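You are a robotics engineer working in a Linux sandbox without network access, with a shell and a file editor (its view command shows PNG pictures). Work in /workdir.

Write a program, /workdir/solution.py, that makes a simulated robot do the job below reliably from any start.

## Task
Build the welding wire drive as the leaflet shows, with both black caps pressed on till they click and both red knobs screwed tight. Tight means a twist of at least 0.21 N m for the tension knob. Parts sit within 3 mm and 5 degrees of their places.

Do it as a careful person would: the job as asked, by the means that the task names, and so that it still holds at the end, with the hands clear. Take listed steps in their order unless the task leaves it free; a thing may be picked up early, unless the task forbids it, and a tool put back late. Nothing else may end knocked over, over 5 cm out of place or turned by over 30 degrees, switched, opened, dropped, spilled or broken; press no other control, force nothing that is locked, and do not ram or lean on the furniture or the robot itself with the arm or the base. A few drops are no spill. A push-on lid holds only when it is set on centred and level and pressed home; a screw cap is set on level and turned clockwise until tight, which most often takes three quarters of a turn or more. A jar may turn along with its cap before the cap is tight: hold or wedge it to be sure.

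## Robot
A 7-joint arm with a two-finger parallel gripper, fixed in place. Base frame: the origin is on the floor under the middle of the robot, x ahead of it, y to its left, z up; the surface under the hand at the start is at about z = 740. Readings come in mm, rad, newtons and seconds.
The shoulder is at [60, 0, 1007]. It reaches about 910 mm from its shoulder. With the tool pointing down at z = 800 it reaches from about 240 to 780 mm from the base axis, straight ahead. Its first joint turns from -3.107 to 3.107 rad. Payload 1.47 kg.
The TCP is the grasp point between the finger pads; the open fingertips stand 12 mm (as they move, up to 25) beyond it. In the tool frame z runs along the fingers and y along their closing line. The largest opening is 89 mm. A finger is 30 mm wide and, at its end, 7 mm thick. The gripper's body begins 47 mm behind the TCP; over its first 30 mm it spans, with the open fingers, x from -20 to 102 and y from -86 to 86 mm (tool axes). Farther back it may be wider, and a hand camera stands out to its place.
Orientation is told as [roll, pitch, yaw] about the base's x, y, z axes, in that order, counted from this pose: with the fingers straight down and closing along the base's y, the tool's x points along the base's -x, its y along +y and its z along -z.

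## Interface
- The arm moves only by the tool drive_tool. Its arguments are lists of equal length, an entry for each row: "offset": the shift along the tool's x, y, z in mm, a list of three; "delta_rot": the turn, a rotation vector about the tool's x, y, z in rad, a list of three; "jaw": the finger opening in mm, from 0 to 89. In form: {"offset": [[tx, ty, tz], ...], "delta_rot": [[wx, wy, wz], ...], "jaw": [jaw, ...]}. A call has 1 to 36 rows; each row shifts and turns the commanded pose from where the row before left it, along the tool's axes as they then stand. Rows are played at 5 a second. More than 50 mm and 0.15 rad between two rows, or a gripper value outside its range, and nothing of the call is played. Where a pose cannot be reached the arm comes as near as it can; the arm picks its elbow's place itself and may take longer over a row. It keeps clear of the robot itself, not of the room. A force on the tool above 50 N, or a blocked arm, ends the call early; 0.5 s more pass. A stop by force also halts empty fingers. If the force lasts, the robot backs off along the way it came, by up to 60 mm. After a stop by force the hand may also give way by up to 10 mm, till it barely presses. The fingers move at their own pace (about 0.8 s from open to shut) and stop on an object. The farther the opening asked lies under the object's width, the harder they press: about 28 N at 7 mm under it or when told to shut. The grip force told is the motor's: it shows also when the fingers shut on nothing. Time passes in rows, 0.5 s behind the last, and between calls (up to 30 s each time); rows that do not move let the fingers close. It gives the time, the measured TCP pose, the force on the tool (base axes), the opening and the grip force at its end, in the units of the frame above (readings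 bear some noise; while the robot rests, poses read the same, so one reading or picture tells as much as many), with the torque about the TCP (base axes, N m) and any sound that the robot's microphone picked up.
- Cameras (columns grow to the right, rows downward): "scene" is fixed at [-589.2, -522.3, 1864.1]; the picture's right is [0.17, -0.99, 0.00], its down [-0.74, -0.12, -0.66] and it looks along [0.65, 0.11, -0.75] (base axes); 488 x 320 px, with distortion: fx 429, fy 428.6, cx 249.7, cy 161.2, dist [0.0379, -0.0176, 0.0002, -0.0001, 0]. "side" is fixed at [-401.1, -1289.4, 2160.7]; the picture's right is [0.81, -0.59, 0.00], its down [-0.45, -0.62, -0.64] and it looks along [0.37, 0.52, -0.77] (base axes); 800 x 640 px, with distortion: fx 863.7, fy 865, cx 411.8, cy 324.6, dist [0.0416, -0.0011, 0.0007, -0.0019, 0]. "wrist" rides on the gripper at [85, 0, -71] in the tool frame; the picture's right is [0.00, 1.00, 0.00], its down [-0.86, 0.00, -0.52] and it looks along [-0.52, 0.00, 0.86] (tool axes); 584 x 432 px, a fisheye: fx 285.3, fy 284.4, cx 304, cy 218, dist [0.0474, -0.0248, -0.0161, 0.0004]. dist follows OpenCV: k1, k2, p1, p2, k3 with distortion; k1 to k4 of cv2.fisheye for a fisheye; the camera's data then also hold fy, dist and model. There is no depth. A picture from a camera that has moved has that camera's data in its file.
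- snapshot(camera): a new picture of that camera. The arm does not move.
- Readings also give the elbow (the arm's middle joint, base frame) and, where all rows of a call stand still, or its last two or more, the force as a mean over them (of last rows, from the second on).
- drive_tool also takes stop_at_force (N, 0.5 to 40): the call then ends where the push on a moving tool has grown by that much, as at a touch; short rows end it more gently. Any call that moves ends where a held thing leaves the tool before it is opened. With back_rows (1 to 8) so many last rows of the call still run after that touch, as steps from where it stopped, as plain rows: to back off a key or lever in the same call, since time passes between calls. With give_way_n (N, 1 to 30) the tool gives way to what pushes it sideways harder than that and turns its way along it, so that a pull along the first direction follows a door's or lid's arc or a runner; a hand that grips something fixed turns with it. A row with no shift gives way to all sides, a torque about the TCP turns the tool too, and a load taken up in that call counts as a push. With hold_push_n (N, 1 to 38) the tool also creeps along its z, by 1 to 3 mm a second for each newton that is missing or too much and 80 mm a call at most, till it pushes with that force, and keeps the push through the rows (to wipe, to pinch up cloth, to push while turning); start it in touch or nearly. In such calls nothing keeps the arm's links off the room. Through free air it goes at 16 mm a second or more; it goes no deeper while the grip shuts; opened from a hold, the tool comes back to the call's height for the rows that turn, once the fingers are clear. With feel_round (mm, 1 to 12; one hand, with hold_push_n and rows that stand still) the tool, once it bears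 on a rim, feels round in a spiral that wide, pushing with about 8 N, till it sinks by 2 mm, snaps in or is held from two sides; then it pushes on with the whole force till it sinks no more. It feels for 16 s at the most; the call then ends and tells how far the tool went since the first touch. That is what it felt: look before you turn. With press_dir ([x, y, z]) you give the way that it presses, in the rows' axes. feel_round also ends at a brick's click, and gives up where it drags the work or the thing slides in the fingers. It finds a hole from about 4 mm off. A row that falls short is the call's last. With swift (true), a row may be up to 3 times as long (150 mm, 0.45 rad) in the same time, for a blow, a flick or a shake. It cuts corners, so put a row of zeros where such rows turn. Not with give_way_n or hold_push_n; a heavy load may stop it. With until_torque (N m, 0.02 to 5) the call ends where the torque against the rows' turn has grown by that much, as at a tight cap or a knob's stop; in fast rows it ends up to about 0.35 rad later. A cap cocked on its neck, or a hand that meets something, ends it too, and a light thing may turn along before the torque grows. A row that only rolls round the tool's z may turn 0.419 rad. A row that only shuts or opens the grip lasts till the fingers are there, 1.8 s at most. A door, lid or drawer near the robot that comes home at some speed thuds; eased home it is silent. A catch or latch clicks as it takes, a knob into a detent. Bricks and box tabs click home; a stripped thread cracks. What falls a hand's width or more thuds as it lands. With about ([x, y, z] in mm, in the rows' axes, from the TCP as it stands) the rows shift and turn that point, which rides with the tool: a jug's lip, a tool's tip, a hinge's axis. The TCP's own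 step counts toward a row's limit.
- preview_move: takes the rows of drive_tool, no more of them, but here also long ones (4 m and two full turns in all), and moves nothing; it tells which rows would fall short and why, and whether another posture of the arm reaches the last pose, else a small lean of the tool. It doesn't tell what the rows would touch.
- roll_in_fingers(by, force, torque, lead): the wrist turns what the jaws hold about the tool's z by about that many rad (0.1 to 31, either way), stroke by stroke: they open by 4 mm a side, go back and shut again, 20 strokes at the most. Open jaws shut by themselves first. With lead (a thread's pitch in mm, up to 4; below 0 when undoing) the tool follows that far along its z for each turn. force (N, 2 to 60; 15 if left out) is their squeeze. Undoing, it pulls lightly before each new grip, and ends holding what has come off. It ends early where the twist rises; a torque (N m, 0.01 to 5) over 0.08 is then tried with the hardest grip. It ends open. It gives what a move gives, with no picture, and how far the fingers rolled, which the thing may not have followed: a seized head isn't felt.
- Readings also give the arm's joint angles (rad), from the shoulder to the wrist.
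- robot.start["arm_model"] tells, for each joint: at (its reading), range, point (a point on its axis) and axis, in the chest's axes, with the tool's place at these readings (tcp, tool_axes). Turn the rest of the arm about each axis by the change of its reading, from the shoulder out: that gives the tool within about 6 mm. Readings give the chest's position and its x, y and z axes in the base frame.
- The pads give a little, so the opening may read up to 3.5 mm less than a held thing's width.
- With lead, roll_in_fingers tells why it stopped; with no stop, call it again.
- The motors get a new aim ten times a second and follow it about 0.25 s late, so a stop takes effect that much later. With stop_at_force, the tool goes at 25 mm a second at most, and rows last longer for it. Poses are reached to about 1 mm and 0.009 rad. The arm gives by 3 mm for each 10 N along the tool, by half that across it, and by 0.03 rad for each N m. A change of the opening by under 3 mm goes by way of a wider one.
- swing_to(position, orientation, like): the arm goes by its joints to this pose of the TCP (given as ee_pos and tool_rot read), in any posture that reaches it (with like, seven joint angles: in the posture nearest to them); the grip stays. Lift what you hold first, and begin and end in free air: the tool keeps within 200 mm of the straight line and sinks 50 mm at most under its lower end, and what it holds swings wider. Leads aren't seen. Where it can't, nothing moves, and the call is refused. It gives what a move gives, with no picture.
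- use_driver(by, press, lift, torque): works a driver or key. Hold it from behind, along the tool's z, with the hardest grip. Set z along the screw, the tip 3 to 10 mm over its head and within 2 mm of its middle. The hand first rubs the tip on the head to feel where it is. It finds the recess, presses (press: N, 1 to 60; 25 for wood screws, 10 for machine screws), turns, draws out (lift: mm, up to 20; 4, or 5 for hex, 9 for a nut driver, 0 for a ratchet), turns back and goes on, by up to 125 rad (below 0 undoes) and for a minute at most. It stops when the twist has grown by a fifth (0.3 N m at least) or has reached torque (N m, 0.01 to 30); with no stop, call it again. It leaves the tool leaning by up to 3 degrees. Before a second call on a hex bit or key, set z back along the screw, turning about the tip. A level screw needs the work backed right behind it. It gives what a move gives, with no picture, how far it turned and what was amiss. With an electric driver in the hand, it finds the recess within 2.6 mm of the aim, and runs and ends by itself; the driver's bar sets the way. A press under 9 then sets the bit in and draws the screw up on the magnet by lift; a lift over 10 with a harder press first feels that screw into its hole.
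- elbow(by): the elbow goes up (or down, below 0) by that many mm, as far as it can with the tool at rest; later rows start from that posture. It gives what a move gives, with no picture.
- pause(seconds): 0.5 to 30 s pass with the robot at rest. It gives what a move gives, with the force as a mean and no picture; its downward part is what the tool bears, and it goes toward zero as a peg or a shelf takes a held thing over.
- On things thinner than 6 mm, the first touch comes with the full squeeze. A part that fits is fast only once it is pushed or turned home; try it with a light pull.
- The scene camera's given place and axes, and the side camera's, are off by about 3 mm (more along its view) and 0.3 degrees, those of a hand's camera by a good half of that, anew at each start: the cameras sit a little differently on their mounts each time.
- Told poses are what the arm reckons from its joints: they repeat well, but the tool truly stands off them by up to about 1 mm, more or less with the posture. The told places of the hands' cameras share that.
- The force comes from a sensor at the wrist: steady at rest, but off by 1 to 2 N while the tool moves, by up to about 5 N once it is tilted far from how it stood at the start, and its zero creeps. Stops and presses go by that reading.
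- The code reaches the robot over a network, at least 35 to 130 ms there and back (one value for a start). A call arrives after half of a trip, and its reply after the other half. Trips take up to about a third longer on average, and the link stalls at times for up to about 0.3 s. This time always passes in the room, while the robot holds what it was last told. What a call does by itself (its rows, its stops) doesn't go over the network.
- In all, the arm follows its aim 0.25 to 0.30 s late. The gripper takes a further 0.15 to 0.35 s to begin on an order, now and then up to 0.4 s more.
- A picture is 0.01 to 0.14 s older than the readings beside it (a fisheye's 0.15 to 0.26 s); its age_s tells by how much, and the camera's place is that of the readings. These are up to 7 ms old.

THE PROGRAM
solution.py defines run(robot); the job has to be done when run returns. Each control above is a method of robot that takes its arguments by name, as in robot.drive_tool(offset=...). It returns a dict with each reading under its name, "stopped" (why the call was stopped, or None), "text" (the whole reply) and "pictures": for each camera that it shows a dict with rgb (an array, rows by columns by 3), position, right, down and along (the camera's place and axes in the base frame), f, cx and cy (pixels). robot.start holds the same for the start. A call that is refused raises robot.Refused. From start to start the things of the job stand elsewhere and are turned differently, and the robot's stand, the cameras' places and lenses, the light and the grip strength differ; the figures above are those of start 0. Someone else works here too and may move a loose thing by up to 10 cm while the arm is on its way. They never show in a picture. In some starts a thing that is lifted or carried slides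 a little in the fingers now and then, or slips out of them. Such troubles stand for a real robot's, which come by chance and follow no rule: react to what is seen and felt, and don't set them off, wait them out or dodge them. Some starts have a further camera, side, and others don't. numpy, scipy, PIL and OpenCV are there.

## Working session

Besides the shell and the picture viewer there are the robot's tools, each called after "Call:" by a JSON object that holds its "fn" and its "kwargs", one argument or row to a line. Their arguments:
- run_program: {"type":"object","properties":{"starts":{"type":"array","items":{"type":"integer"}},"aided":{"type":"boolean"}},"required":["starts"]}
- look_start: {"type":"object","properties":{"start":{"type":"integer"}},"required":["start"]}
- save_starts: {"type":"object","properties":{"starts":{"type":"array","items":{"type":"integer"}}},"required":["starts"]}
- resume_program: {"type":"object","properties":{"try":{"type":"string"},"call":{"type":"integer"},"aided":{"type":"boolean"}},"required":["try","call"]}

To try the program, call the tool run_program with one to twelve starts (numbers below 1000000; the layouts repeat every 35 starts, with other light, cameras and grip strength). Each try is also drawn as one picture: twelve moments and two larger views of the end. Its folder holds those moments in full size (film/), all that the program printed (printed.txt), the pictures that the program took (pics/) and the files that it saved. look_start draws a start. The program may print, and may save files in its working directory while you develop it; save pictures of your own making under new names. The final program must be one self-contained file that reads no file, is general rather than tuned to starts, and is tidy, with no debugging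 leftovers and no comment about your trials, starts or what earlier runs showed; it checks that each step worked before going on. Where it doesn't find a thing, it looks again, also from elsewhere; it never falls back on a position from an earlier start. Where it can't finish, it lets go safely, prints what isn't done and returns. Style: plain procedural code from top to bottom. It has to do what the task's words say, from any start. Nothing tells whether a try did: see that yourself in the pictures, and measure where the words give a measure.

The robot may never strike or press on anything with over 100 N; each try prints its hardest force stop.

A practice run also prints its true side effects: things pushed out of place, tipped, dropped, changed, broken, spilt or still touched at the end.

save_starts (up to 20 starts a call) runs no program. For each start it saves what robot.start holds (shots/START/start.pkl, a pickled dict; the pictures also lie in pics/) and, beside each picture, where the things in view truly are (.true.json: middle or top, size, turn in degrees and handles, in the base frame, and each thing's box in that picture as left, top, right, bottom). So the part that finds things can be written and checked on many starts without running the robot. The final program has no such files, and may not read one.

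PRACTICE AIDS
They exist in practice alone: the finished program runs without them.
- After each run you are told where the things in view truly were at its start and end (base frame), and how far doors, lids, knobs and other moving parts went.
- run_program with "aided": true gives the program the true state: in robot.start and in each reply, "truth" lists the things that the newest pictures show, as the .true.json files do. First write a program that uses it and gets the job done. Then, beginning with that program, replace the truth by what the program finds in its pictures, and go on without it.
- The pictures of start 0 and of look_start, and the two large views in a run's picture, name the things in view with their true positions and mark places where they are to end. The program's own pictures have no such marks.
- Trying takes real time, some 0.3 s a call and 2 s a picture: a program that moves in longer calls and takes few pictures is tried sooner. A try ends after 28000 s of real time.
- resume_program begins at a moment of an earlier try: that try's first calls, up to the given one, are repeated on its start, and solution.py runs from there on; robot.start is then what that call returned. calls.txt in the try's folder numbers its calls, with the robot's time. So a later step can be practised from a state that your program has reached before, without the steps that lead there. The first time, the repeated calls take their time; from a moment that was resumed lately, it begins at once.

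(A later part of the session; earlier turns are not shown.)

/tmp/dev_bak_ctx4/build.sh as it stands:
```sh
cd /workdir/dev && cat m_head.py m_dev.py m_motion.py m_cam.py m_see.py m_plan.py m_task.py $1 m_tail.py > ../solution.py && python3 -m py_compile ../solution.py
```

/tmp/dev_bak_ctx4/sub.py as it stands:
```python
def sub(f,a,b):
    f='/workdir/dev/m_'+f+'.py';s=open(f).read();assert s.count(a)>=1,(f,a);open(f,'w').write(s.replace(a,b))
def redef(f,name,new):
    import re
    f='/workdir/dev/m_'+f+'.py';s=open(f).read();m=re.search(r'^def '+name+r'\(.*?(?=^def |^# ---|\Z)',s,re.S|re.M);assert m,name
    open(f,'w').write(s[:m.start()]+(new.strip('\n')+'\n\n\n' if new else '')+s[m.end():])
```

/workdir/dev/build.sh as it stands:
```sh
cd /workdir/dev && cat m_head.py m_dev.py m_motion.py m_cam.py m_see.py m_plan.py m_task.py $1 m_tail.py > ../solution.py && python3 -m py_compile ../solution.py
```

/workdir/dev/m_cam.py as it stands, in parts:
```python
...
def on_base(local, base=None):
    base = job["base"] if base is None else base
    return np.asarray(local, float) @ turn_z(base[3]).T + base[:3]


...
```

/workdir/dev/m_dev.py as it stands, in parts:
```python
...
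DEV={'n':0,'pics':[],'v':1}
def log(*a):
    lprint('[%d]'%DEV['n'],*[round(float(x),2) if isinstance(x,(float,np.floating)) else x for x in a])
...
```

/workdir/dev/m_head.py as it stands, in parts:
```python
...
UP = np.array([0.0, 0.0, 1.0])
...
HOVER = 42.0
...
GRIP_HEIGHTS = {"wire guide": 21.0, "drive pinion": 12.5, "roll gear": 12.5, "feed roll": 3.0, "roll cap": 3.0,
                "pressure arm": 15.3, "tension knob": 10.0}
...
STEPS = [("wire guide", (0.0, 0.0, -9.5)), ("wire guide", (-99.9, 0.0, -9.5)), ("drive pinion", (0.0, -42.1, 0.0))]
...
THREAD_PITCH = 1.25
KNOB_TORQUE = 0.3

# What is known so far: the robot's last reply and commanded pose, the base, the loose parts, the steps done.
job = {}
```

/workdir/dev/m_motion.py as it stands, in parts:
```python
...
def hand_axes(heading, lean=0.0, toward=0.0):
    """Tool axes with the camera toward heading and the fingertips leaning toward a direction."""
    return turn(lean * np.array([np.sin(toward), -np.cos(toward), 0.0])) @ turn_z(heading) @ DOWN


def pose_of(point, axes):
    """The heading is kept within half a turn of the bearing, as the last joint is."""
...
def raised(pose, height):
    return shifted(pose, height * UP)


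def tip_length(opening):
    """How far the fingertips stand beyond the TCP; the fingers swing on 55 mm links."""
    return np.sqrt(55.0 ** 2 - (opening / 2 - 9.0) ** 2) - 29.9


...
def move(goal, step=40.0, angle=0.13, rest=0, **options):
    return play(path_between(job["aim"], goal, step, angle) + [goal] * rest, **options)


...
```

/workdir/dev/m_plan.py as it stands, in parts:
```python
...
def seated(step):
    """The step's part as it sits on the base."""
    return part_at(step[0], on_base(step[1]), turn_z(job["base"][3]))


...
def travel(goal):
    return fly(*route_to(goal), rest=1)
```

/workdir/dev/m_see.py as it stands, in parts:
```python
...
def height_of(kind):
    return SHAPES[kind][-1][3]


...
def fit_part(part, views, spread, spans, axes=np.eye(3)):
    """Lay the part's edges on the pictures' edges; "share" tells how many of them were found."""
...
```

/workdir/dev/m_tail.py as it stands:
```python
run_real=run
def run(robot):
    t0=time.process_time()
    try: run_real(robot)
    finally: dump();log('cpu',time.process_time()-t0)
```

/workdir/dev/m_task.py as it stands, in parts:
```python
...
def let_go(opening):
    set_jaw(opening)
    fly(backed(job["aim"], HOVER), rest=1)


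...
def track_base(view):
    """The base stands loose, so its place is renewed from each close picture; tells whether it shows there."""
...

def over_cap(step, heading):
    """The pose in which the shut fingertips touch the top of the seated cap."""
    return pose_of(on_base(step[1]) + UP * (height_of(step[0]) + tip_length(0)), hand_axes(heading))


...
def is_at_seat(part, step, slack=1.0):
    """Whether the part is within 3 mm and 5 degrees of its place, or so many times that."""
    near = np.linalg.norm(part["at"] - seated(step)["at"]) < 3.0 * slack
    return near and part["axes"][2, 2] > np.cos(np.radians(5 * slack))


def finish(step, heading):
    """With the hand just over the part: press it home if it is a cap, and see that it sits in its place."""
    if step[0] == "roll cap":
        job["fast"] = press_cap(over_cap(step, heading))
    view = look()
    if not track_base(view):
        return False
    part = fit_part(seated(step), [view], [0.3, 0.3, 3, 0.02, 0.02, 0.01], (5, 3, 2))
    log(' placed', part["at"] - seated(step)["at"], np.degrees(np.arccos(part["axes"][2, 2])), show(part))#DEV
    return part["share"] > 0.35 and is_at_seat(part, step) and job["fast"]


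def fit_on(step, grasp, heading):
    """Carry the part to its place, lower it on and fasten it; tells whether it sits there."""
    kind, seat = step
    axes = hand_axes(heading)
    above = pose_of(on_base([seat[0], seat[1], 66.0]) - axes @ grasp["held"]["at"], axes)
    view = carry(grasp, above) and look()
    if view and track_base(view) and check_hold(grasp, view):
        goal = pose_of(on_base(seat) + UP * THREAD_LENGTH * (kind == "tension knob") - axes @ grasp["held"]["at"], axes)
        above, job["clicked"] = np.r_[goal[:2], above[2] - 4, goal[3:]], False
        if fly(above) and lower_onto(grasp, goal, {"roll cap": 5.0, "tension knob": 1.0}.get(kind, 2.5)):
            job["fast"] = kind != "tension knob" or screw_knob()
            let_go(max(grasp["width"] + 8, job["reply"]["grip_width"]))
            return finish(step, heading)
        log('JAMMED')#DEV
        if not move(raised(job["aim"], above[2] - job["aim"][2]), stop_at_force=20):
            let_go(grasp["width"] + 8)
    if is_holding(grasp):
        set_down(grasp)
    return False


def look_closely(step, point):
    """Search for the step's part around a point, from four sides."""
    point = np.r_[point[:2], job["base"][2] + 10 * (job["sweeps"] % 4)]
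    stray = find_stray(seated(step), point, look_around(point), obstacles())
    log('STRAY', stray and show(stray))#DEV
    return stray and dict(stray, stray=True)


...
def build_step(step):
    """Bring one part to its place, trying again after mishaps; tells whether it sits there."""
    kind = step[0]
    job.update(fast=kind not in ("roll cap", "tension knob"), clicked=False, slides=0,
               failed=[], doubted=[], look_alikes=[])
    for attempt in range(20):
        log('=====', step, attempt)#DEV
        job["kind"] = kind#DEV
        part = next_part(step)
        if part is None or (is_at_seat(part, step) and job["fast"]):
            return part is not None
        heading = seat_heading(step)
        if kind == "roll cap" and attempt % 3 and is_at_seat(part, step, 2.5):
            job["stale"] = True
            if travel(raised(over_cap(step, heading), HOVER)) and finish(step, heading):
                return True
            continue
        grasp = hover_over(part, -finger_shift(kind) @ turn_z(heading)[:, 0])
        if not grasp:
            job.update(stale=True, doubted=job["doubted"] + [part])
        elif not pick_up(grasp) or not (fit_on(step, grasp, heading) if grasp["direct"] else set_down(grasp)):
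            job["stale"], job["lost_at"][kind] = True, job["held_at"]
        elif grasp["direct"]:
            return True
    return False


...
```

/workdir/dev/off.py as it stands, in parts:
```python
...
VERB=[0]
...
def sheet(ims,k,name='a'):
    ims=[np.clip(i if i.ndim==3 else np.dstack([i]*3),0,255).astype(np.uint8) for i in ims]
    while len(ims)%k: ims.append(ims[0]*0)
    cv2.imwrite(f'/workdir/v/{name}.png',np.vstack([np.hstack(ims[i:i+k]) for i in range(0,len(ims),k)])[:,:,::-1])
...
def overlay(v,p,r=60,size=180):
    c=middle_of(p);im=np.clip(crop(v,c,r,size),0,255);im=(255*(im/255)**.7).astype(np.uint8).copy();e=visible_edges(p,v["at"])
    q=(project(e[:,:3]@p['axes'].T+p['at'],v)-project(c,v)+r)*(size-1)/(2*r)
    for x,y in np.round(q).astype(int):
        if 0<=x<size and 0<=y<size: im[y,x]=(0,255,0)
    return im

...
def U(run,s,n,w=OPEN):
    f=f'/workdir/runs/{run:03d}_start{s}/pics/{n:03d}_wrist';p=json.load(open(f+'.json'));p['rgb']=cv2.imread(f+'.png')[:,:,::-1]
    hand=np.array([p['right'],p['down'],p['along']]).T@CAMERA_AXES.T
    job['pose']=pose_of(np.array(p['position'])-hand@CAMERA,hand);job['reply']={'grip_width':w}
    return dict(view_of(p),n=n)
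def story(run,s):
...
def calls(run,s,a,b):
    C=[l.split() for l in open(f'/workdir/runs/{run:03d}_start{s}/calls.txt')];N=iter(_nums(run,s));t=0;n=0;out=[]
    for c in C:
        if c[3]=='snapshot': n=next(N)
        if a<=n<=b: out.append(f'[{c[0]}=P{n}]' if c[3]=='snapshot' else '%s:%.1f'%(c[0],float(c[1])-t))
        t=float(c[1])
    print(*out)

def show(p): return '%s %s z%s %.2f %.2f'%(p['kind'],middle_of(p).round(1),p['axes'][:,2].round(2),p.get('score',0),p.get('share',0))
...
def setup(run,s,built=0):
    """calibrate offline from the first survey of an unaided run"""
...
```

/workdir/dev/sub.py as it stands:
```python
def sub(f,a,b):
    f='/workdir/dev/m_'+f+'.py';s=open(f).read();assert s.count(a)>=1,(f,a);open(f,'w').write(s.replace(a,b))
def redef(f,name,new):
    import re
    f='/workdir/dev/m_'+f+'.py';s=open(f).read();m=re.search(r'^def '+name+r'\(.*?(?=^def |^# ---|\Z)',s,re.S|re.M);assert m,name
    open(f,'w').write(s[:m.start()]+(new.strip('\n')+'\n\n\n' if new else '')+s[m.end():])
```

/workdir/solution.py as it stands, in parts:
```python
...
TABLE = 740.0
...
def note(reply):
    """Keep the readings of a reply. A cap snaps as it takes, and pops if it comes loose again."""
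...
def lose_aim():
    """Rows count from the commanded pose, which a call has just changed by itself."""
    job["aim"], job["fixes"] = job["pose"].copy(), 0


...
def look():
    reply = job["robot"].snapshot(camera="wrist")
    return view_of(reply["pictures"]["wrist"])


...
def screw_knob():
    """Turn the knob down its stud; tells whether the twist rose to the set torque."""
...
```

Call:
{"fn": "run_program", "kwargs": {
  "starts": [125,126,127,128,129,130,131,132,133,134,135,144]
}}

```text
start 125: the program ran to its end; ended at 813 s after 264 calls; force stops 0; side effects: none; picture: runs/030_start125/film.png
truly, at the start (base frame, mm): wire drive base middle [446.0, 335.0, 783.0], turned 142.0 degrees; drive pinion middle [211.0, 340.0, 752.0], turned -30.0 degrees; wire guide middle [208.0, 649.0, 757.0], turned -31.0 degrees; roll gear middle [333.0, 722.0, 752.0], turned 164.0 degrees; feed roll middle [387.0, 597.0, 747.0], turned 41.0 degrees; pressure arm middle [707.0, 205.0, 752.0], turned -116.0 degrees; wire guide middle [163.0, 395.0, 757.0], turned -166.0 degrees; roll gear middle [189.0, 529.0, 752.0], turned -98.0 degrees; feed roll middle [113.0, 656.0, 747.0], turned 43.0 degrees; pressure arm middle [333.0, 180.0, 752.0], turned 106.0 degrees; roll cap middle [692.0, 335.0, 748.0], turned 78.0 degrees; tension knob middle [402.0, 123.0, 752.0], turned -93.0 degrees; roll cap middle [566.0, 171.0, 748.0], turned -140.0 degrees; tension knob middle [668.0, 89.0, 752.0], turned 101.0 degrees
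truly, at the end (base frame, mm): wire drive base middle [446.0, 335.0, 783.0], turned 142.0 degrees; drive pinion middle [498.0, 381.0, 788.0], turned -55.0 degrees; wire guide middle [472.0, 347.0, 784.0], turned -38.0 degrees; roll gear middle [450.0, 392.0, 788.0], turned 124.0 degrees; feed roll middle [450.0, 391.0, 793.0], turned -60.0 degrees; pressure arm middle [424.0, 359.0, 800.0], turned 142.0 degrees; wire guide middle [551.0, 286.0, 784.0], turned 142.0 degrees; roll gear middle [521.0, 336.0, 788.0], turned -138.0 degrees; feed roll middle [520.0, 336.0, 793.0], turned -9.0 degrees; pressure arm middle [495.0, 304.0, 800.0], turned -38.0 degrees; roll cap middle [449.0, 392.0, 811.0], turned 111.0 degrees; tension knob middle [399.0, 379.0, 824.0], turned -92.0 degrees; roll cap middle [520.0, 336.0, 810.0], turned -96.0 degrees; tension knob middle [520.0, 284.0, 824.0], turned 123.0 degrees; leaflet middle [597.0, 598.0, 873.0], turned -49.0 degrees
The wire drive is built: caps clicked, knobs tight.

start 126: the program ran to its end; ended at 1003 s after 334 calls; force stops 0; side effects: none; picture: runs/030_start126/film.png
truly, at the start (base frame, mm): wire drive base middle [361.0, 398.0, 783.0], turned -131.0 degrees; drive pinion middle [245.0, 680.0, 752.0], turned 156.0 degrees; wire guide middle [156.0, 605.0, 757.0], turned 110.0 degrees; roll gear middle [132.0, 392.0, 752.0], turned -40.0 degrees; feed roll middle [79.0, 338.0, 747.0], turned 27.0 degrees; pressure arm middle [251.0, 229.0, 752.0], turned 126.0 degrees; wire guide middle [64.0, 433.0, 757.0], turned -59.0 degrees; roll gear middle [161.0, 478.0, 752.0], turned -130.0 degrees; feed roll middle [112.0, 569.0, 747.0], turned 164.0 degrees; pressure arm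 middle [524.0, 189.0, 752.0], turned -93.0 degrees; roll cap middle [541.0, 9.0, 748.0], turned 106.0 degrees; tension knob middle [409.0, 245.0, 752.0], turned -133.0 degrees; roll cap middle [591.0, -74.0, 748.0], turned 50.0 degrees; tension knob middle [428.0, 95.0, 752.0], turned 106.0 degrees
truly, at the end (base frame, mm): wire drive base middle [360.0, 398.0, 783.0], turned -131.0 degrees; drive pinion middle [318.0, 452.0, 788.0], turned 141.0 degrees; wire guide middle [416.0, 499.0, 784.0], turned -131.0 degrees; roll gear middle [364.0, 472.0, 788.0], turned -76.0 degrees; feed roll middle [304.0, 404.0, 793.0], turned 4.0 degrees; pressure arm middle [395.0, 445.0, 800.0], turned 49.0 degrees; wire guide middle [349.0, 424.0, 784.0], turned 49.0 degrees; roll gear middle [304.0, 404.0, 788.0], turned -149.0 degrees; feed roll middle [364.0, 472.0, 793.0], turned 151.0 degrees; pressure arm middle [335.0, 377.0, 800.0], turned -132.0 degrees; roll cap middle [364.0, 471.0, 811.0], turned 161.0 degrees; tension knob middle [314.0, 353.0, 824.0], turned -60.0 degrees; roll cap middle [304.0, 404.0, 810.0], turned 117.0 degrees; tension knob middle [416.0, 468.0, 824.0], turned 104.0 degrees; leaflet middle [606.0, 564.0, 873.0], turned -56.0 degrees
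The wire drive is built: caps clicked, knobs tight.

start 127: the program ran to its end; ended at 868 s after 285 calls; force stops 0; side effects: none; picture: runs/030_start127/film.png
truly, at the start (base frame, mm): wire drive base middle [516.0, 229.0, 783.0], turned 149.0 degrees; drive pinion middle [324.0, 343.0, 752.0], turned -38.0 degrees; wire guide middle [332.0, 146.0, 757.0], turned -122.0 degrees; roll gear middle [249.0, 293.0, 752.0], turned -81.0 degrees; feed roll middle [139.0, 344.0, 747.0], turned 7.0 degrees; pressure arm middle [771.0, 175.0, 752.0], turned 84.0 degrees; wire guide middle [214.0, 550.0, 757.0], turned 167.0 degrees; roll gear middle [217.0, 425.0, 752.0], turned -44.0 degrees; feed roll middle [341.0, 563.0, 747.0], turned 171.0 degrees; pressure arm middle [603.0, 7.0, 752.0], turned 135.0 degrees; roll cap middle [647.0, 93.0, 748.0], turned -43.0 degrees; tension knob middle [776.0, -59.0, 752.0], turned -95.0 degrees; roll cap middle [411.0, 73.0, 748.0], turned 44.0 degrees; tension knob middle [700.0, -113.0, 752.0], turned -87.0 degrees
truly, at the end (base frame, mm): wire drive base middle [516.0, 229.0, 783.0], turned 149.0 degrees; drive pinion middle [562.0, 281.0, 788.0], turned -59.0 degrees; wire guide middle [540.0, 245.0, 784.0], turned -32.0 degrees; roll gear middle [589.0, 239.0, 788.0], turned -112.0 degrees; feed roll middle [590.0, 238.0, 793.0], turned -48.0 degrees; pressure arm middle [568.0, 204.0, 800.0], turned -31.0 degrees; wire guide middle [626.0, 192.0, 784.0], turned 149.0 degrees; roll gear middle [512.0, 285.0, 788.0], turned -97.0 degrees; feed roll middle [511.0, 285.0, 793.0], turned 95.0 degrees; pressure arm middle [491.0, 250.0, 800.0], turned 148.0 degrees; roll cap middle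 [589.0, 239.0, 810.0], turned 3.0 degrees; tension knob middle [595.0, 187.0, 824.0], turned -87.0 degrees; roll cap middle [512.0, 285.0, 810.0], turned 65.0 degrees; tension knob middle [464.0, 267.0, 824.0], turned -77.0 degrees; leaflet middle [697.0, 485.0, 873.0], turned -48.0 degrees
The wire drive is built: caps clicked, knobs tight.

start 128: the program ran to its end; ended at 973 s after 335 calls; force stops 0; side effects: none; picture: runs/030_start128/film.png
truly, at the start (base frame, mm): wire drive base middle [622.0, 34.0, 783.0], turned -93.0 degrees; drive pinion middle [533.0, 353.0, 752.0], turned -138.0 degrees; wire guide middle [763.0, 361.0, 757.0], turned -57.0 degrees; roll gear middle [458.0, 179.0, 752.0], turned -129.0 degrees; feed roll middle [514.0, 266.0, 747.0], turned 70.0 degrees; pressure arm middle [503.0, -165.0, 752.0], turned 9.0 degrees; wire guide middle [415.0, 297.0, 757.0], turned -150.0 degrees; roll gear middle [464.0, 76.0, 752.0], turned -161.0 degrees; feed roll middle [560.0, 441.0, 747.0], turned 124.0 degrees; pressure arm middle [621.0, -172.0, 752.0], turned -73.0 degrees; roll cap middle [436.0, -247.0, 748.0], turned 38.0 degrees; tension knob middle [477.0, -7.0, 752.0], turned 162.0 degrees; roll cap middle [495.0, -377.0, 748.0], turned 58.0 degrees; tension knob middle [504.0, -310.0, 752.0], turned -81.0 degrees
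truly, at the end (base frame, mm): wire drive base middle [622.0, 34.0, 783.0], turned -93.0 degrees; drive pinion middle [555.0, 50.0, 788.0], turned -170.0 degrees; wire guide middle [597.0, 48.0, 784.0], turned -93.0 degrees; roll gear middle [579.0, 94.0, 788.0], turned -114.0 degrees; feed roll middle [575.0, 4.0, 793.0], turned 60.0 degrees; pressure arm middle [615.0, 2.0, 800.0], turned 87.0 degrees; wire guide middle [602.0, 148.0, 784.0], turned 87.0 degrees; roll gear middle [575.0, 4.0, 788.0], turned -163.0 degrees; feed roll middle [579.0, 94.0, 793.0], turned 62.0 degrees; pressure arm middle [620.0, 92.0, 800.0], turned 87.0 degrees; roll cap middle [579.0, 94.0, 810.0], turned 83.0 degrees; tension knob middle [622.0, 124.0, 824.0], turned 152.0 degrees; roll cap middle [574.0, 4.0, 810.0], turned 100.0 degrees; tension knob middle [614.0, -30.0, 824.0], turned -72.0 degrees
The wire drive is built: caps clicked, knobs tight.

start 129: the program ran to its end; ended at 2500 s after 1123 calls; force stops 0; side effects: none; picture: runs/030_start129/film.png
truly, at the start (base frame, mm): wire drive base middle [304.0, -371.0, 783.0], turned -129.0 degrees; drive pinion middle [419.0, -156.0, 752.0], turned -138.0 degrees; wire guide middle [496.0, -28.0, 757.0], turned 91.0 degrees; roll gear middle [385.0, -88.0, 752.0], turned 57.0 degrees; feed roll middle [493.0, 83.0, 747.0], turned 148.0 degrees; pressure arm middle [77.0, -338.0, 752.0], turned -122.0 degrees; wire guide middle [516.0, -306.0, 747.0], turned 50.0 degrees; roll gear middle [272.0, -165.0, 752.0], turned -96.0 degrees; feed roll middle [606.0, -310.0, 747.0], turned 69.0 degrees; pressure arm middle [179.0, -252.0, 752.0], turned -98.0 degrees; roll cap middle [-90.0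, -543.0, 748.0], turned -142.0 degrees; tension knob middle [151.0, -560.0, 752.0], turned -103.0 degrees; roll cap middle [109.0, -521.0, 748.0], turned -35.0 degrees; tension knob middle [84.0, -571.0, 752.0], turned 117.0 degrees
truly, at the end (base frame, mm): wire drive base middle [287.0, -361.0, 783.0], turned -138.0 degrees; drive pinion middle [250.0, -302.0, 788.0], turned 179.0 degrees; wire guide middle [279.0, -333.0, 784.0], turned 42.0 degrees; roll gear middle [231.0, -348.0, 788.0], turned -13.0 degrees; feed roll middle [298.0, -288.0, 793.0], turned 77.0 degrees; pressure arm middle [325.0, -318.0, 800.0], turned -137.0 degrees; wire guide middle [352.0, -266.0, 784.0], turned 43.0 degrees; roll gear middle [298.0, -288.0, 788.0], turned -116.0 degrees; feed roll middle [231.0, -348.0, 793.0], turned -13.0 degrees; pressure arm middle [259.0, -379.0, 800.0], turned -137.0 degrees; roll cap middle [231.0, -348.0, 810.0], turned -109.0 degrees; tension knob middle [349.0, -296.0, 824.0], turned -93.0 degrees; roll cap middle [298.0, -287.0, 810.0], turned -12.0 degrees; tension knob middle [236.0, -400.0, 824.0], turned -111.0 degrees; leaflet middle [402.0, -625.0, 873.0], turned -133.0 degrees
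Not fitted: tension knob

start 130: the program ran to its end; ended at 1312 s after 444 calls; force stops 0; side effects: none; picture: runs/030_start130/film.png
truly, at the start (base frame, mm): wire drive base middle [450.0, 478.0, 783.0], turned -43.0 degrees; drive pinion middle [366.0, 663.0, 752.0], turned -66.0 degrees; wire guide middle [2.0, 608.0, 757.0], turned -161.0 degrees; roll gear middle [328.0, 744.0, 752.0], turned 75.0 degrees; feed roll middle [240.0, 409.0, 747.0], turned -70.0 degrees; pressure arm middle [352.0, 285.0, 752.0], turned -155.0 degrees; wire guide middle [282.0, 364.0, 757.0], turned 129.0 degrees; roll gear middle [130.0, 769.0, 752.0], turned 24.0 degrees; feed roll middle [194.0, 617.0, 747.0], turned -20.0 degrees; pressure arm middle [511.0, 204.0, 752.0], turned 5.0 degrees; roll cap middle [547.0, 323.0, 748.0], turned -45.0 degrees; tension knob middle [592.0, 107.0, 752.0], turned 56.0 degrees; roll cap middle [658.0, 74.0, 748.0], turned -137.0 degrees; tension knob middle [636.0, 218.0, 752.0], turned -62.0 degrees; green plug middle [713.0, -40.0, 749.0], turned 45.0 degrees; red plug middle [764.0, 11.0, 749.0], turned 45.0 degrees
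truly, at the end (base frame, mm): wire drive base middle [450.0, 478.0, 783.0], turned -43.0 degrees; drive pinion middle [394.0, 436.0, 788.0], turned -83.0 degrees; wire guide middle [423.0, 468.0, 784.0], turned 137.0 degrees; roll gear middle [376.0, 483.0, 788.0], turned 93.0 degrees; feed roll middle [376.0, 483.0, 793.0], turned -109.0 degrees; pressure arm middle [404.0, 513.0, 800.0], turned -42.0 degrees; wire guide middle [350.0, 535.0, 784.0], turned -43.0 degrees; roll gear middle [442.0, 422.0, 788.0], turned -19.0 degrees; feed roll middle [442.0, 422.0, 793.0], turned -36.0 degrees; pressure arm middle [470.0, 451.0, 800.0], turned -43.0 degrees; roll cap middle [376.0, 483.0, 810.0], turned 52.0 degrees; tension knob middle [493.0, 430.0, 824.0], turned 63.0 degrees; roll cap middle [442.0, 421.0, 810.0], turned -96.0 degrees; tension knob middle [380.0, 534.0, 824.0], turned -49.0 degrees
The wire drive is built: caps clicked, knobs tight.

start 131: the program ran to its end; ended at 877 s after 288 calls; force stops 0; side effects: none; picture: runs/030_start131/film.png
truly, at the start (base frame, mm): wire drive base middle [567.0, 238.0, 783.0], turned -44.0 degrees; drive pinion middle [523.0, 455.0, 752.0], turned -177.0 degrees; wire guide middle [445.0, 549.0, 757.0], turned -93.0 degrees; roll gear middle [326.0, 255.0, 752.0], turned 70.0 degrees; feed roll middle [397.0, 341.0, 747.0], turned -14.0 degrees; pressure arm middle [872.0, -43.0, 752.0], turned -25.0 degrees; wire guide middle [385.0, 557.0, 757.0], turned 22.0 degrees; roll gear middle [266.0, 491.0, 752.0], turned -171.0 degrees; feed roll middle [306.0, 391.0, 747.0], turned -62.0 degrees; pressure arm middle [438.0, 107.0, 752.0], turned -77.0 degrees; roll cap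 middle [749.0, 124.0, 748.0], turned 17.0 degrees; tension knob middle [661.0, 62.0, 752.0], turned 68.0 degrees; roll cap middle [732.0, -49.0, 748.0], turned -145.0 degrees; tension knob middle [525.0, 21.0, 752.0], turned -28.0 degrees
truly, at the end (base frame, mm): wire drive base middle [567.0, 238.0, 783.0], turned -44.0 degrees; drive pinion middle [511.0, 197.0, 788.0], turned 161.0 degrees; wire guide middle [469.0, 297.0, 784.0], turned -44.0 degrees; roll gear middle [558.0, 182.0, 788.0], turned 32.0 degrees; feed roll middle [559.0, 182.0, 793.0], turned -144.0 degrees; pressure arm middle [522.0, 274.0, 800.0], turned -44.0 degrees; wire guide middle [540.0, 227.0, 784.0], turned -44.0 degrees; roll gear middle [494.0, 245.0, 788.0], turned 151.0 degrees; feed roll middle [494.0, 245.0, 793.0], turned -89.0 degrees; pressure arm middle [587.0, 211.0, 800.0], turned 136.0 degrees; roll cap middle [494.0, 244.0, 810.0], turned 37.0 degrees; tension knob middle [499.0, 296.0, 824.0], turned 130.0 degrees; roll cap middle [558.0, 182.0, 811.0], turned -121.0 degrees; tension knob middle [610.0, 189.0, 824.0], turned -36.0 degrees
The wire drive is built: caps clicked, knobs tight.

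start 132: the program ran to its end; ended at 837 s after 252 calls; force stops 0; side effects: none; picture: runs/030_start132/film.png
truly, at the start (base frame, mm): wire drive base middle [392.0, 416.0, 783.0], turned -43.0 degrees; drive pinion middle [324.0, 668.0, 752.0], turned -18.0 degrees; wire guide middle [72.0, 509.0, 757.0], turned -178.0 degrees; roll gear middle [276.0, 298.0, 752.0], turned -108.0 degrees; feed roll middle [123.0, 444.0, 747.0], turned -166.0 degrees; pressure arm middle [518.0, 182.0, 752.0], turned -64.0 degrees; wire guide middle [228.0, 378.0, 757.0], turned 171.0 degrees; roll gear middle [106.0, 591.0, 752.0], turned -60.0 degrees; feed roll middle [-8.0, 627.0, 747.0], turned -140.0 degrees; pressure arm middle [704.0, 182.0, 752.0], turned -155.0 degrees; roll cap middle [335.0, 236.0, 748.0], turned -19.0 degrees; tension knob middle [596.0, 260.0, 752.0], turned -62.0 degrees; roll cap middle [413.0, 141.0, 748.0], turned -17.0 degrees; tension knob middle [633.0, 311.0, 752.0], turned 167.0 degrees; green plug middle [678.0, -76.0, 749.0], turned 45.0 degrees
truly, at the end (base frame, mm): wire drive base middle [392.0, 416.0, 783.0], turned -43.0 degrees; drive pinion middle [337.0, 374.0, 788.0], turned -32.0 degrees; wire guide middle [292.0, 473.0, 784.0], turned 137.0 degrees; roll gear middle [318.0, 421.0, 788.0], turned -73.0 degrees; feed roll middle [385.0, 359.0, 793.0], turned 169.0 degrees; pressure arm middle [413.0, 390.0, 800.0], turned 137.0 degrees; wire guide middle [366.0, 405.0, 784.0], turned 137.0 degrees; roll gear middle [385.0, 359.0, 788.0], turned -98.0 degrees; feed roll middle [318.0, 420.0, 793.0], turned 160.0 degrees; pressure arm middle [347.0, 451.0, 800.0], turned -43.0 degrees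; roll cap middle [319.0, 421.0, 810.0], turned -1.0 degrees; tension knob middle [436.0, 368.0, 824.0], turned -68.0 degrees; roll cap middle [385.0, 360.0, 810.0], turned 4.0 degrees; tension knob middle [323.0, 473.0, 824.0], turned 175.0 degrees; leaflet middle [639.0, 576.0, 873.0], turned -37.0 degrees
The wire drive is built: caps clicked, knobs tight.

start 133: the program ran to its end; ended at 1229 s after 452 calls; force stops 0; side effects: none; picture: runs/030_start133/film.png
truly, at the start (base frame, mm): wire drive base middle [452.0, 292.0, 783.0], turned -42.0 degrees; drive pinion middle [425.0, 642.0, 752.0], turned -139.0 degrees; wire guide middle [215.0, 342.0, 757.0], turned -1.0 degrees; roll gear middle [256.0, 424.0, 752.0], turned -62.0 degrees; feed roll middle [303.0, 191.0, 747.0], turned -168.0 degrees; pressure arm middle [592.0, 70.0, 752.0], turned 90.0 degrees; wire guide middle [393.0, 482.0, 757.0], turned 53.0 degrees; roll gear middle [74.0, 501.0, 752.0], turned -23.0 degrees; feed roll middle [135.0, 401.0, 747.0], turned -30.0 degrees; pressure arm middle [433.0, 66.0, 752.0], turned 108.0 degrees; roll cap middle [649.0, 156.0, 748.0], turned 105.0 degrees; tension knob middle [746.0, 75.0, 752.0], turned -85.0 degrees; roll cap middle [554.0, -42.0, 748.0], turned 134.0 degrees; tension knob middle [596.0, -82.0, 752.0], turned -2.0 degrees; leaflet middle [682.0, 397.0, 873.0], turned -44.0 degrees
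truly, at the end (base frame, mm): wire drive base middle [452.0, 292.0, 783.0], turned -42.0 degrees; drive pinion middle [396.0, 249.0, 788.0], turned -160.0 degrees; wire guide middle [351.0, 348.0, 784.0], turned -42.0 degrees; roll gear middle [444.0, 236.0, 788.0], turned -124.0 degrees; feed roll middle [444.0, 236.0, 793.0], turned -140.0 degrees; pressure arm middle [472.0, 266.0, 800.0], turned -42.0 degrees; wire guide middle [425.0, 281.0, 784.0], turned -42.0 degrees; roll gear middle [377.0, 296.0, 788.0], turned -65.0 degrees; feed roll middle [377.0, 296.0, 793.0], turned -79.0 degrees; pressure arm middle [406.0, 326.0, 800.0], turned 138.0 degrees; roll cap middle [444.0, 235.0, 810.0], turned 121.0 degrees; tension knob middle [496.0, 244.0, 824.0], turned -70.0 degrees; roll cap middle [378.0, 296.0, 810.0], turned -178.0 degrees; tension knob middle [382.0, 348.0, 824.0], turned 29.0 degrees; leaflet middle [682.0, 397.0, 873.0], turned -44.0 degrees
The wire drive is built: caps clicked, knobs tight.

start 134: the program ran to its end; ended at 869 s after 288 calls; force stops 0; side effects: none; picture: runs/030_start134/film.png
truly, at the start (base frame, mm): wire drive base middle [399.0, -486.0, 783.0], turned -131.0 degrees; drive pinion middle [584.0, -189.0, 752.0], turned 51.0 degrees; wire guide middle [601.0, -401.0, 757.0], turned 64.0 degrees; roll gear middle [481.0, -239.0, 752.0], turned 120.0 degrees; feed roll middle [393.0, -205.0, 747.0], turned -147.0 degrees; pressure arm middle [171.0, -608.0, 752.0], turned 123.0 degrees; wire guide middle [290.0, -308.0, 757.0], turned 1.0 degrees; roll gear middle [716.0, -156.0, 752.0], turned 110.0 degrees; feed roll middle [772.0, -339.0, 747.0], turned -126.0 degrees; pressure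 arm middle [243.0, -412.0, 752.0], turned 23.0 degrees; roll cap middle [297.0, -696.0, 748.0], turned 142.0 degrees; tension knob middle [203.0, -802.0, 752.0], turned -117.0 degrees; roll cap middle [123.0, -534.0, 748.0], turned 54.0 degrees; tension knob middle [175.0, -466.0, 752.0], turned 166.0 degrees
truly, at the end (base frame, mm): wire drive base middle [399.0, -486.0, 783.0], turned -131.0 degrees; drive pinion middle [356.0, -432.0, 788.0], turned 16.0 degrees; wire guide middle [453.0, -384.0, 784.0], turned 49.0 degrees; roll gear middle [343.0, -481.0, 788.0], turned 60.0 degrees; feed roll middle [401.0, -412.0, 793.0], turned 180.0 degrees; pressure arm middle [433.0, -439.0, 800.0], turned 49.0 degrees; wire guide middle [388.0, -460.0, 784.0], turned 50.0 degrees; roll gear middle [402.0, -412.0, 788.0], turned 73.0 degrees; feed roll middle [343.0, -481.0, 793.0], turned -134.0 degrees; pressure arm middle [374.0, -507.0, 800.0], turned -130.0 degrees; roll cap middle [343.0, -480.0, 810.0], turned 139.0 degrees; tension knob middle [453.0, -414.0, 824.0], turned -111.0 degrees; roll cap middle [401.0, -412.0, 811.0], turned 87.0 degrees; tension knob middle [353.0, -531.0, 824.0], turned 155.0 degrees
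The wire drive is built: caps clicked, knobs tight.

start 135: the program ran to its end; ended at 1050 s after 356 calls; force stops 0; side effects: none; picture: runs/030_start135/film.png
truly, at the start (base frame, mm): wire drive base middle [588.0, -37.0, 783.0], turned -94.0 degrees; drive pinion middle [677.0, 264.0, 752.0], turned -102.0 degrees; wire guide middle [533.0, 155.0, 757.0], turned 111.0 degrees; roll gear middle [402.0, 165.0, 752.0], turned 32.0 degrees; feed roll middle [387.0, 326.0, 747.0], turned 33.0 degrees; pressure arm middle [434.0, -245.0, 752.0], turned -179.0 degrees; wire guide middle [398.0, 14.0, 757.0], turned 53.0 degrees; roll gear middle [489.0, 406.0, 752.0], turned 79.0 degrees; feed roll middle [509.0, 243.0, 747.0], turned 16.0 degrees; pressure arm middle [427.0, -388.0, 752.0], turned -94.0 degrees; roll cap middle [438.0, -154.0, 748.0], turned 169.0 degrees; tension knob middle [503.0, -309.0, 752.0], turned 179.0 degrees; roll cap middle [635.0, -368.0, 748.0], turned 12.0 degrees; tension knob middle [569.0, -287.0, 752.0], turned 174.0 degrees
truly, at the end (base frame, mm): wire drive base middle [588.0, -37.0, 783.0], turned -94.0 degrees; drive pinion middle [521.0, -19.0, 788.0], turned -128.0 degrees; wire guide middle [571.0, 77.0, 784.0], turned 86.0 degrees; roll gear middle [546.0, 24.0, 788.0], turned 10.0 degrees; feed roll middle [546.0, 24.0, 793.0], turned -42.0 degrees; pressure arm middle [580.0, -69.0, 800.0], turned 86.0 degrees; wire guide middle [563.0, -23.0, 784.0], turned 86.0 degrees; roll gear middle [539.0, -66.0, 788.0], turned 23.0 degrees; feed roll middle [540.0, -66.0, 793.0], turned -6.0 degrees; pressure arm middle [587.0, 21.0, 800.0], turned 86.0 degrees; roll cap middle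 [546.0, 24.0, 811.0], turned 179.0 degrees; tension knob middle [589.0, 53.0, 824.0], turned -165.0 degrees; roll cap middle [539.0, -66.0, 810.0], turned 38.0 degrees; tension knob middle [577.0, -101.0, 824.0], turned 164.0 degrees; leaflet middle [864.0, 26.0, 873.0], turned -103.0 degrees
The wire drive is built: caps clicked, knobs tight.

start 144: the program ran to its end; ended at 1209 s after 417 calls; force stops 0; side effects: none; picture: runs/030_start144/film.png
truly, at the start (base frame, mm): wire drive base middle [532.0, -24.0, 783.0], turned 176.0 degrees; drive pinion middle [455.0, 209.0, 752.0], turned -96.0 degrees; wire guide middle [576.0, 358.0, 757.0], turned 31.0 degrees; roll gear middle [639.0, 143.0, 752.0], turned 125.0 degrees; feed roll middle [470.0, 399.0, 747.0], turned -81.0 degrees; pressure arm middle [415.0, -308.0, 752.0], turned -101.0 degrees; wire guide middle [459.0, 135.0, 757.0], turned 134.0 degrees; roll gear middle [383.0, 148.0, 752.0], turned 176.0 degrees; feed roll middle [405.0, 288.0, 747.0], turned 176.0 degrees; pressure arm middle [529.0, -349.0, 752.0], turned -64.0 degrees; roll cap middle [388.0, -386.0, 748.0], turned -86.0 degrees; tension knob middle [453.0, -176.0, 752.0], turned -125.0 degrees; roll cap middle [652.0, -209.0, 748.0], turned 61.0 degrees; tension knob middle [440.0, -476.0, 752.0], turned 9.0 degrees
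truly, at the end (base frame, mm): wire drive base middle [532.0, -24.0, 783.0], turned 176.0 degrees; drive pinion middle [549.0, 43.0, 788.0], turned -122.0 degrees; wire guide middle [546.0, 1.0, 784.0], turned -4.0 degrees; roll gear middle [593.0, 18.0, 788.0], turned 101.0 degrees; feed roll middle [502.0, 25.0, 793.0], turned -135.0 degrees; pressure arm middle [500.0, -17.0, 800.0], turned -4.0 degrees; wire guide middle [646.0, -7.0, 784.0], turned 176.0 degrees; roll gear middle [502.0, 25.0, 788.0], turned 159.0 degrees; feed roll middle [593.0, 19.0, 793.0], turned 138.0 degrees; pressure arm middle [590.0, -23.0, 800.0], turned -4.0 degrees; roll cap middle [593.0, 18.0, 811.0], turned -10.0 degrees; tension knob middle [468.0, -14.0, 824.0], turned -26.0 degrees; roll cap middle [503.0, 25.0, 810.0], turned 83.0 degrees; tension knob middle [621.0, -25.0, 824.0], turned 17.0 degrees; leaflet middle [831.0, 26.0, 873.0], turned -100.0 degrees
The wire drive is built: caps clicked, knobs tight.
```

```bash
cd /workdir && python3 -c "
exec(open('dev/off.py').read())
story(30,129)
" | cut -c1-1700
```

```text
129 6S 30A 40(490,-29,824) 47A 54(286,-341,852) 58(540,-326,805) 71(697,-209,824) 78(349,-264,884) 84(350,-266,852) 86(419,-155,816) 93(257,-319,877) 99(258,-318,852) 101(272,-164,817) 108(303,-297,878) 116(301,-298,852) 118(385,-87,816) 125(244,-367,876) 132(245,-367,852) 135(492,82,804) 143(301,-297,867) 150(304,-299,850) 152(605,-309,805) 163S 186(604,-309,805) 192(244,-366,866) 199(246,-368,852) 201(109,-521,807) 207(303,-296,865) 218(303,-296,870) 221(-88,-543,806) 228(247,-366,866) 235(246,-367,870) 238(77,-337,820) 245(335,-323,878) 250(335,-323,865) 252(179,-251,819) 259(278,-392,878) 264(277,-393,865) 266(151,-559,812) 276S 302(156,-555,812) 308(356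,-299,873) 315S 339(396,-173,812) 345(355,-298,872) 355(356,-299,884) 358(83,-570,813) 364(257,-417,872) 375A 379S 401A 419S 444A 453(257,-417,884) 463S 484A 502S 523A 540S 565A 582S 603A 622(252,-415,884) 635S 657A 666(251,-414,884) 675S 699A 717S 737A 745(250,-413,884) 755S 776A 784(249,-412,884) 793S 818A 836S 857A 885S 908A 917(248,-411,883) 927S 954A 962(247,-410,884) 971S 994A 1012S 1033A 1049(242,-407,884) 1058S 1083A 1091(240,-406,884) 1100S 1122A 1140(238,-405,884) 1149S 1170A
```

```bash
cd /workdir && cat > dev/t44.py <<'EOF'
exec(open('/workdir/dev/off.py').read());exec(open('/workdir/dev/m_task.py').read())
calls(30,129,345,379);calls(30,129,453,463)
G=setup(30,129,12);print(job['mount']*[1,1,1,1e3,1e3,1e3,1e3]);VERB[0]=1;ims=[]
for n,st in ((355,11),(375,12),(453,12)):
    v=U(30,129,n,38);print(n,v['pose']);track_base(v);s=seated(STEPS[st])
    p=fit_part(s,[v],[0.3, 0.3, 3, 0.02, 0.02, 0.01], (5, 3, 2));print(p['at']-s['at'],show(p),is_at_seat(p,STEPS[st]));ims.append(overlay(v,p,70,280))
sheet(ims,3)
EOF
python3 dev/t44.py
```

```text
[306=P345] 307:0.9 308:1.7 309:63.9 310:60.9 311:33.8 312:0.7 313:1.2 [314=P355] 315:4.0 [316=P358] 317:1.4 318:2.2 319:1.2 320:2.2 321:3.3 [322=P364] 323:1.0 324:1.5 325:8.6 326:65.2 327:82.5 328:21.0 329:1.3 330:1.2 [331=P375] 332:2.0 333:1.0 334:1.5 [335=P379] 336:1.6
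[406=P453] 407:1.2 408:2.2 409:1.3 410:1.2 411:2.0 412:1.2 413:1.0 414:2.8 415:0.8 [416=P463] 417:1.6
calib [ 290.77 -345.17  773.37    4.02] 0.95
[-0.09 -0.08  2.75  1.62  4.62 -2.29  0.8 ]
355 [ 356.01 -299.51  884.95   -0.18    0.01    0.  ]
 base [-0.16  0.36  0.17  0.  ] 0.97
[-0.05 -0.12 -0.91] tension knob [ 355.3 -298.6  820.4] z[-0.   -0.01  1.  ] 0.94 0.68 True
375 [ 254.37 -417.37  900.98   -1.48   -0.03   -0.01]
 base [-0.24 -0.77 -0.04 -0.  ] 0.97
[0.22 0.04 0.5 ] tension knob [ 257.4 -417.9  821.8] z[0.01 0.   1.  ] 0.94 0.64 True
453 [ 257.85 -417.32  884.81   -1.13    0.      0.  ]
 base [ 0.16  0.58 -0.26 -0.  ] 0.91
[-0.01 -0.05 -0.11] tension knob [ 257.  -417.2  820.9] z[0.   0.01 1.  ] 0.95 0.70 True
```

View /workdir/v/a.png

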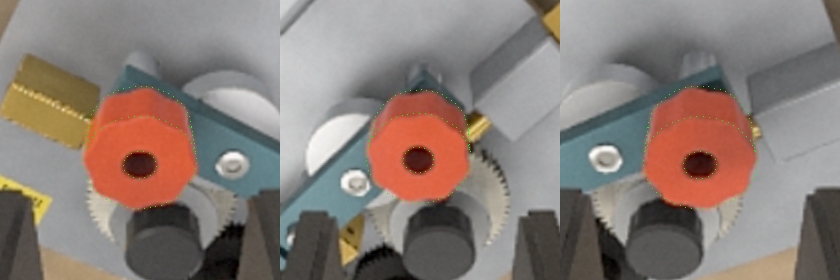

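```bash
cd /workdir && cat > dev/x_knob.py <<'EOF'

def run(robot):
    wood = np.array([.18, -.28, 5.0])
    job.update(robot=robot, shoulder=np.array(robot.start["chest position"]) + [60.0, 0.0, 0.0], table=TABLE, jaw=17.3,
               mount=np.zeros(7), wood=wood, first_wood=wood, base=None, clicked=False)
    note(robot.start); lose_aim()
    log(screw_knob()); look()
EOF
sh dev/build.sh x_knob.py; grep -h screw_knob runs/02[589]_*/log.txt runs/01[245]_*/log.txt | sed 's/.* q \[[^]]*\]//; s/-\?[0-9][0-9.]*/#/g' | sort | uniq -c | sort -rn | cut -c1-330
```

```text
    142  fingers rolled: # strokes: #
     71  fingers rolled: # strokes: # stopped: the twist at the wrist rose to the torque asked for
      1  fingers rolled: # strokes: # stopped: the grip shut on nothing
```

Call:
{"fn": "resume_program", "kwargs": {
  "try": "030_start129",
  "call": 325,
  "aided": true
}}

```text
start 129: the program ran to its end; ended at 898 s after 3 calls; force stops 0; side effects: drive knob is still touched; picture: runs/031_start129/film.png
truly, at the start (base frame, mm): wire drive base middle [304.0, -371.0, 783.0], turned -129.0 degrees; drive pinion middle [419.0, -156.0, 752.0], turned -138.0 degrees; wire guide middle [496.0, -28.0, 757.0], turned 91.0 degrees; roll gear middle [385.0, -88.0, 752.0], turned 57.0 degrees; feed roll middle [493.0, 83.0, 747.0], turned 148.0 degrees; pressure arm middle [77.0, -338.0, 752.0], turned -122.0 degrees; wire guide middle [516.0, -306.0, 747.0], turned 50.0 degrees; roll gear middle [272.0, -165.0, 752.0], turned -96.0 degrees; feed roll middle [606.0, -310.0, 747.0], turned 69.0 degrees; pressure arm middle [179.0, -252.0, 752.0], turned -98.0 degrees; roll cap middle [-90.0, -543.0, 748.0], turned -142.0 degrees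; tension knob middle [151.0, -560.0, 752.0], turned -103.0 degrees; roll cap middle [109.0, -521.0, 748.0], turned -35.0 degrees; tension knob middle [84.0, -571.0, 752.0], turned 117.0 degrees
truly, at the end (base frame, mm): wire drive base middle [304.0, -371.0, 783.0], turned -129.0 degrees; drive pinion middle [259.0, -317.0, 788.0], turned -172.0 degrees; wire guide middle [292.0, -344.0, 784.0], turned 50.0 degrees; roll gear middle [247.0, -366.0, 788.0], turned -4.0 degrees; feed roll middle [304.0, -297.0, 793.0], turned 85.0 degrees; pressure arm middle [336.0, -323.0, 800.0], turned -129.0 degrees; wire guide middle [355.0, -267.0, 784.0], turned 51.0 degrees; roll gear middle [304.0, -297.0, 788.0], turned -107.0 degrees; feed roll middle [247.0, -366.0, 793.0], turned -4.0 degrees; pressure arm middle [279.0, -393.0, 800.0], turned -129.0 degrees; roll cap middle [247.0, -366.0, 810.0], turned -101.0 degrees; tension knob middle [356.0, -298.0, 824.0], turned -85.0 degrees; roll cap middle [304.0, -297.0, 810.0], turned -4.0 degrees; tension knob middle [259.0, -417.0, 825.0], turned -138.0 degrees; leaflet middle [402.0, -625.0, 873.0], turned -133.0 degrees
```

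```bash
cd /workdir && python3 dev/final.py; cut -c1-480 runs/031_start129/log.txt
```

```text
lines 1460 unused ['run']
   . 1 771.6  [256.9, -416.8, 849.9] F [0.2, -0.2, 0.0] T [0.04, 0.02, -0.01] w 29.2 21.6 q [-0.5, 0.1, -0.6, 2.3, 0.1, 0.7, -0.1] the tool went since the first touch: [-0.1, 0.4, -1.7] stopped in row 2: it sank and bears again, or is held from two sides; the commanded pose is now the measured one
   . 2 836.8 screw_knob [256.4, -417.0, 855.6] F [0.0, -0.2, -0.2] T [0.02, 0.01, -0.02] w 44.4 0.0 q [0.2, 0.5, -1.3, 2.2, 0.6, 0.9, 3.1] fingers rolled: 19.199 strokes: 7
   . 3 898.0 screw_knob [256.0, -415.6, 860.7] F [-0.1, 0.2, 0.0] T [-0.01, 0.0, -0.02] w 0.0 17.2 q [-0.4, 0.1, -0.8, 2.3, 0.1, 0.8, 0.5] fingers rolled: 10.612 strokes: 5 stopped: the grip shut on nothing
[3] False
[4] cpu 0.14
```

```bash
cd /workdir && python3 - <<'EOF'
exec(open('dev/sub.py').read())
redef('task','over_cap','''def fingertips_at(step, height, heading):
    """The pose in which the fingertips stand at a height over the bottom of the seated part."""
    return pose_of(on_base(step[1]) + UP * (height + tip_length(0)), hand_axes(heading))
''')
redef('task','screw_knob','''def screw_knob(step):
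    """Turn the knob down its stud; tells whether the twist rose to the set torque.

    The hand can creep from stroke to stroke, so it is set back on the knob after every few.
    """
    point, lowest = job["pose"][:3].copy(), fingertips_at(step, GRIP_HEIGHTS[step[0]], 0.0)[2]
    for _ in range(10):
        reply = note(job["robot"].roll_in_fingers(by=KNOB_TURN, force=15, torque=KNOB_TORQUE, lead=THREAD_PITCH))
        lose_aim()
        if "rose to the torque" in reply["text"] or "on nothing" in reply["text"]:
            break
        point[2] = max(point[2] - THREAD_PITCH * KNOB_TURN / (2 * np.pi), lowest)
        job["jaw"] = 44.0
        move(np.r_[point, job["aim"][3], 0.0, 0.0], stop_at_force=8)
    return "rose to the torque" in reply["text"]
''')
sub('head','KNOB_TORQUE = 0.3\n','KNOB_TURN = 8.0\nKNOB_TORQUE = 0.3\n')
sub('task','press_cap(over_cap(step, heading))','press_cap(fingertips_at(step, height_of(step[0]), heading))')
sub('task','or screw_knob()','or screw_knob(step)')
sub('task','''def look_closely(''','''def fasten_in_place(step, part, heading):
    """Fasten a cap or a knob that is on its pin already; tells whether it then sits fast."""
    grip = fingertips_at(step, GRIP_HEIGHTS[step[0]] + max(part["at"][2] - seated(step)["at"][2], 0), heading)
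    job["jaw"] = 44.0
    if not travel(raised(grip, HOVER)):
        return False
    if step[0] == "tension knob":
        job["fast"] = move(grip, stop_at_force=6) and screw_knob(step)
        let_go(44.0)
    return finish(step, heading)


def look_closely(''')
sub('task','''        if kind == "roll cap" and attempt % 3 and is_at_seat(part, step, 2.5):
            job["stale"] = True
            if travel(raised(over_cap(step, heading), HOVER)) and finish(step, heading):
''','''        if is_at_seat(part, step, 3.3) and (kind == "tension knob" or (kind == "roll cap" and attempt % 3)):
            job["stale"] = True
            if fasten_in_place(step, part, heading):
''')
EOF
cat dev/x_press.py; cat > dev/x_knob2.py <<'EOF'

screw_real, press_real = screw_knob, press_cap
def screw_knob(step):
    if step not in DEV:
        DEV[step] = 1
        if step[1][0] > 0: log('LETFALL tight', screw_real(step))
        else: note(job["robot"].roll_in_fingers(by=8, force=15, torque=KNOB_TORQUE, lead=THREAD_PITCH)); lose_aim(); log('LETFALL loose')
        return False
    return screw_real(step)
def press_cap(top):
    if 'p' not in DEV: DEV['p'] = 1; log('LETFALL unpressed'); return False
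    return press_real(top)
EOF
sh dev/build.sh x_knob2.py; grep -h calib runs/0{15,25,29}_*/log.txt | awk '{gsub(/[\[\]]/," ");print $5}' | sort -n | tr '\n' ' '
```

```text
_lower, _press = lower_onto, press_cap
SKIP = {}
def lower_onto(grasp, goal, margin):
    n = len(job["built"])
    if grasp["held"]["kind"] == "roll cap" and n not in SKIP:
        SKIP[n] = 1
        move(raised(goal, 5), stop_at_force=3); log('LETFALL early', job["pose"][:3] - goal[:3])
        return True
    return _lower(grasp, goal, margin)
def press_cap(top):
    n = len(job["built"])
    if SKIP.get(n) == 1:
        SKIP[n] = 2
        return job["clicked"]
    return _press(top)
774.47 774.8 774.87 775.04 775.42 775.52 775.63 775.7 775.71 775.71 775.73 775.77 775.95 775.99 776.03 776.15 776.16 776.17 776.32 776.36 776.37 777. 777.21 
```

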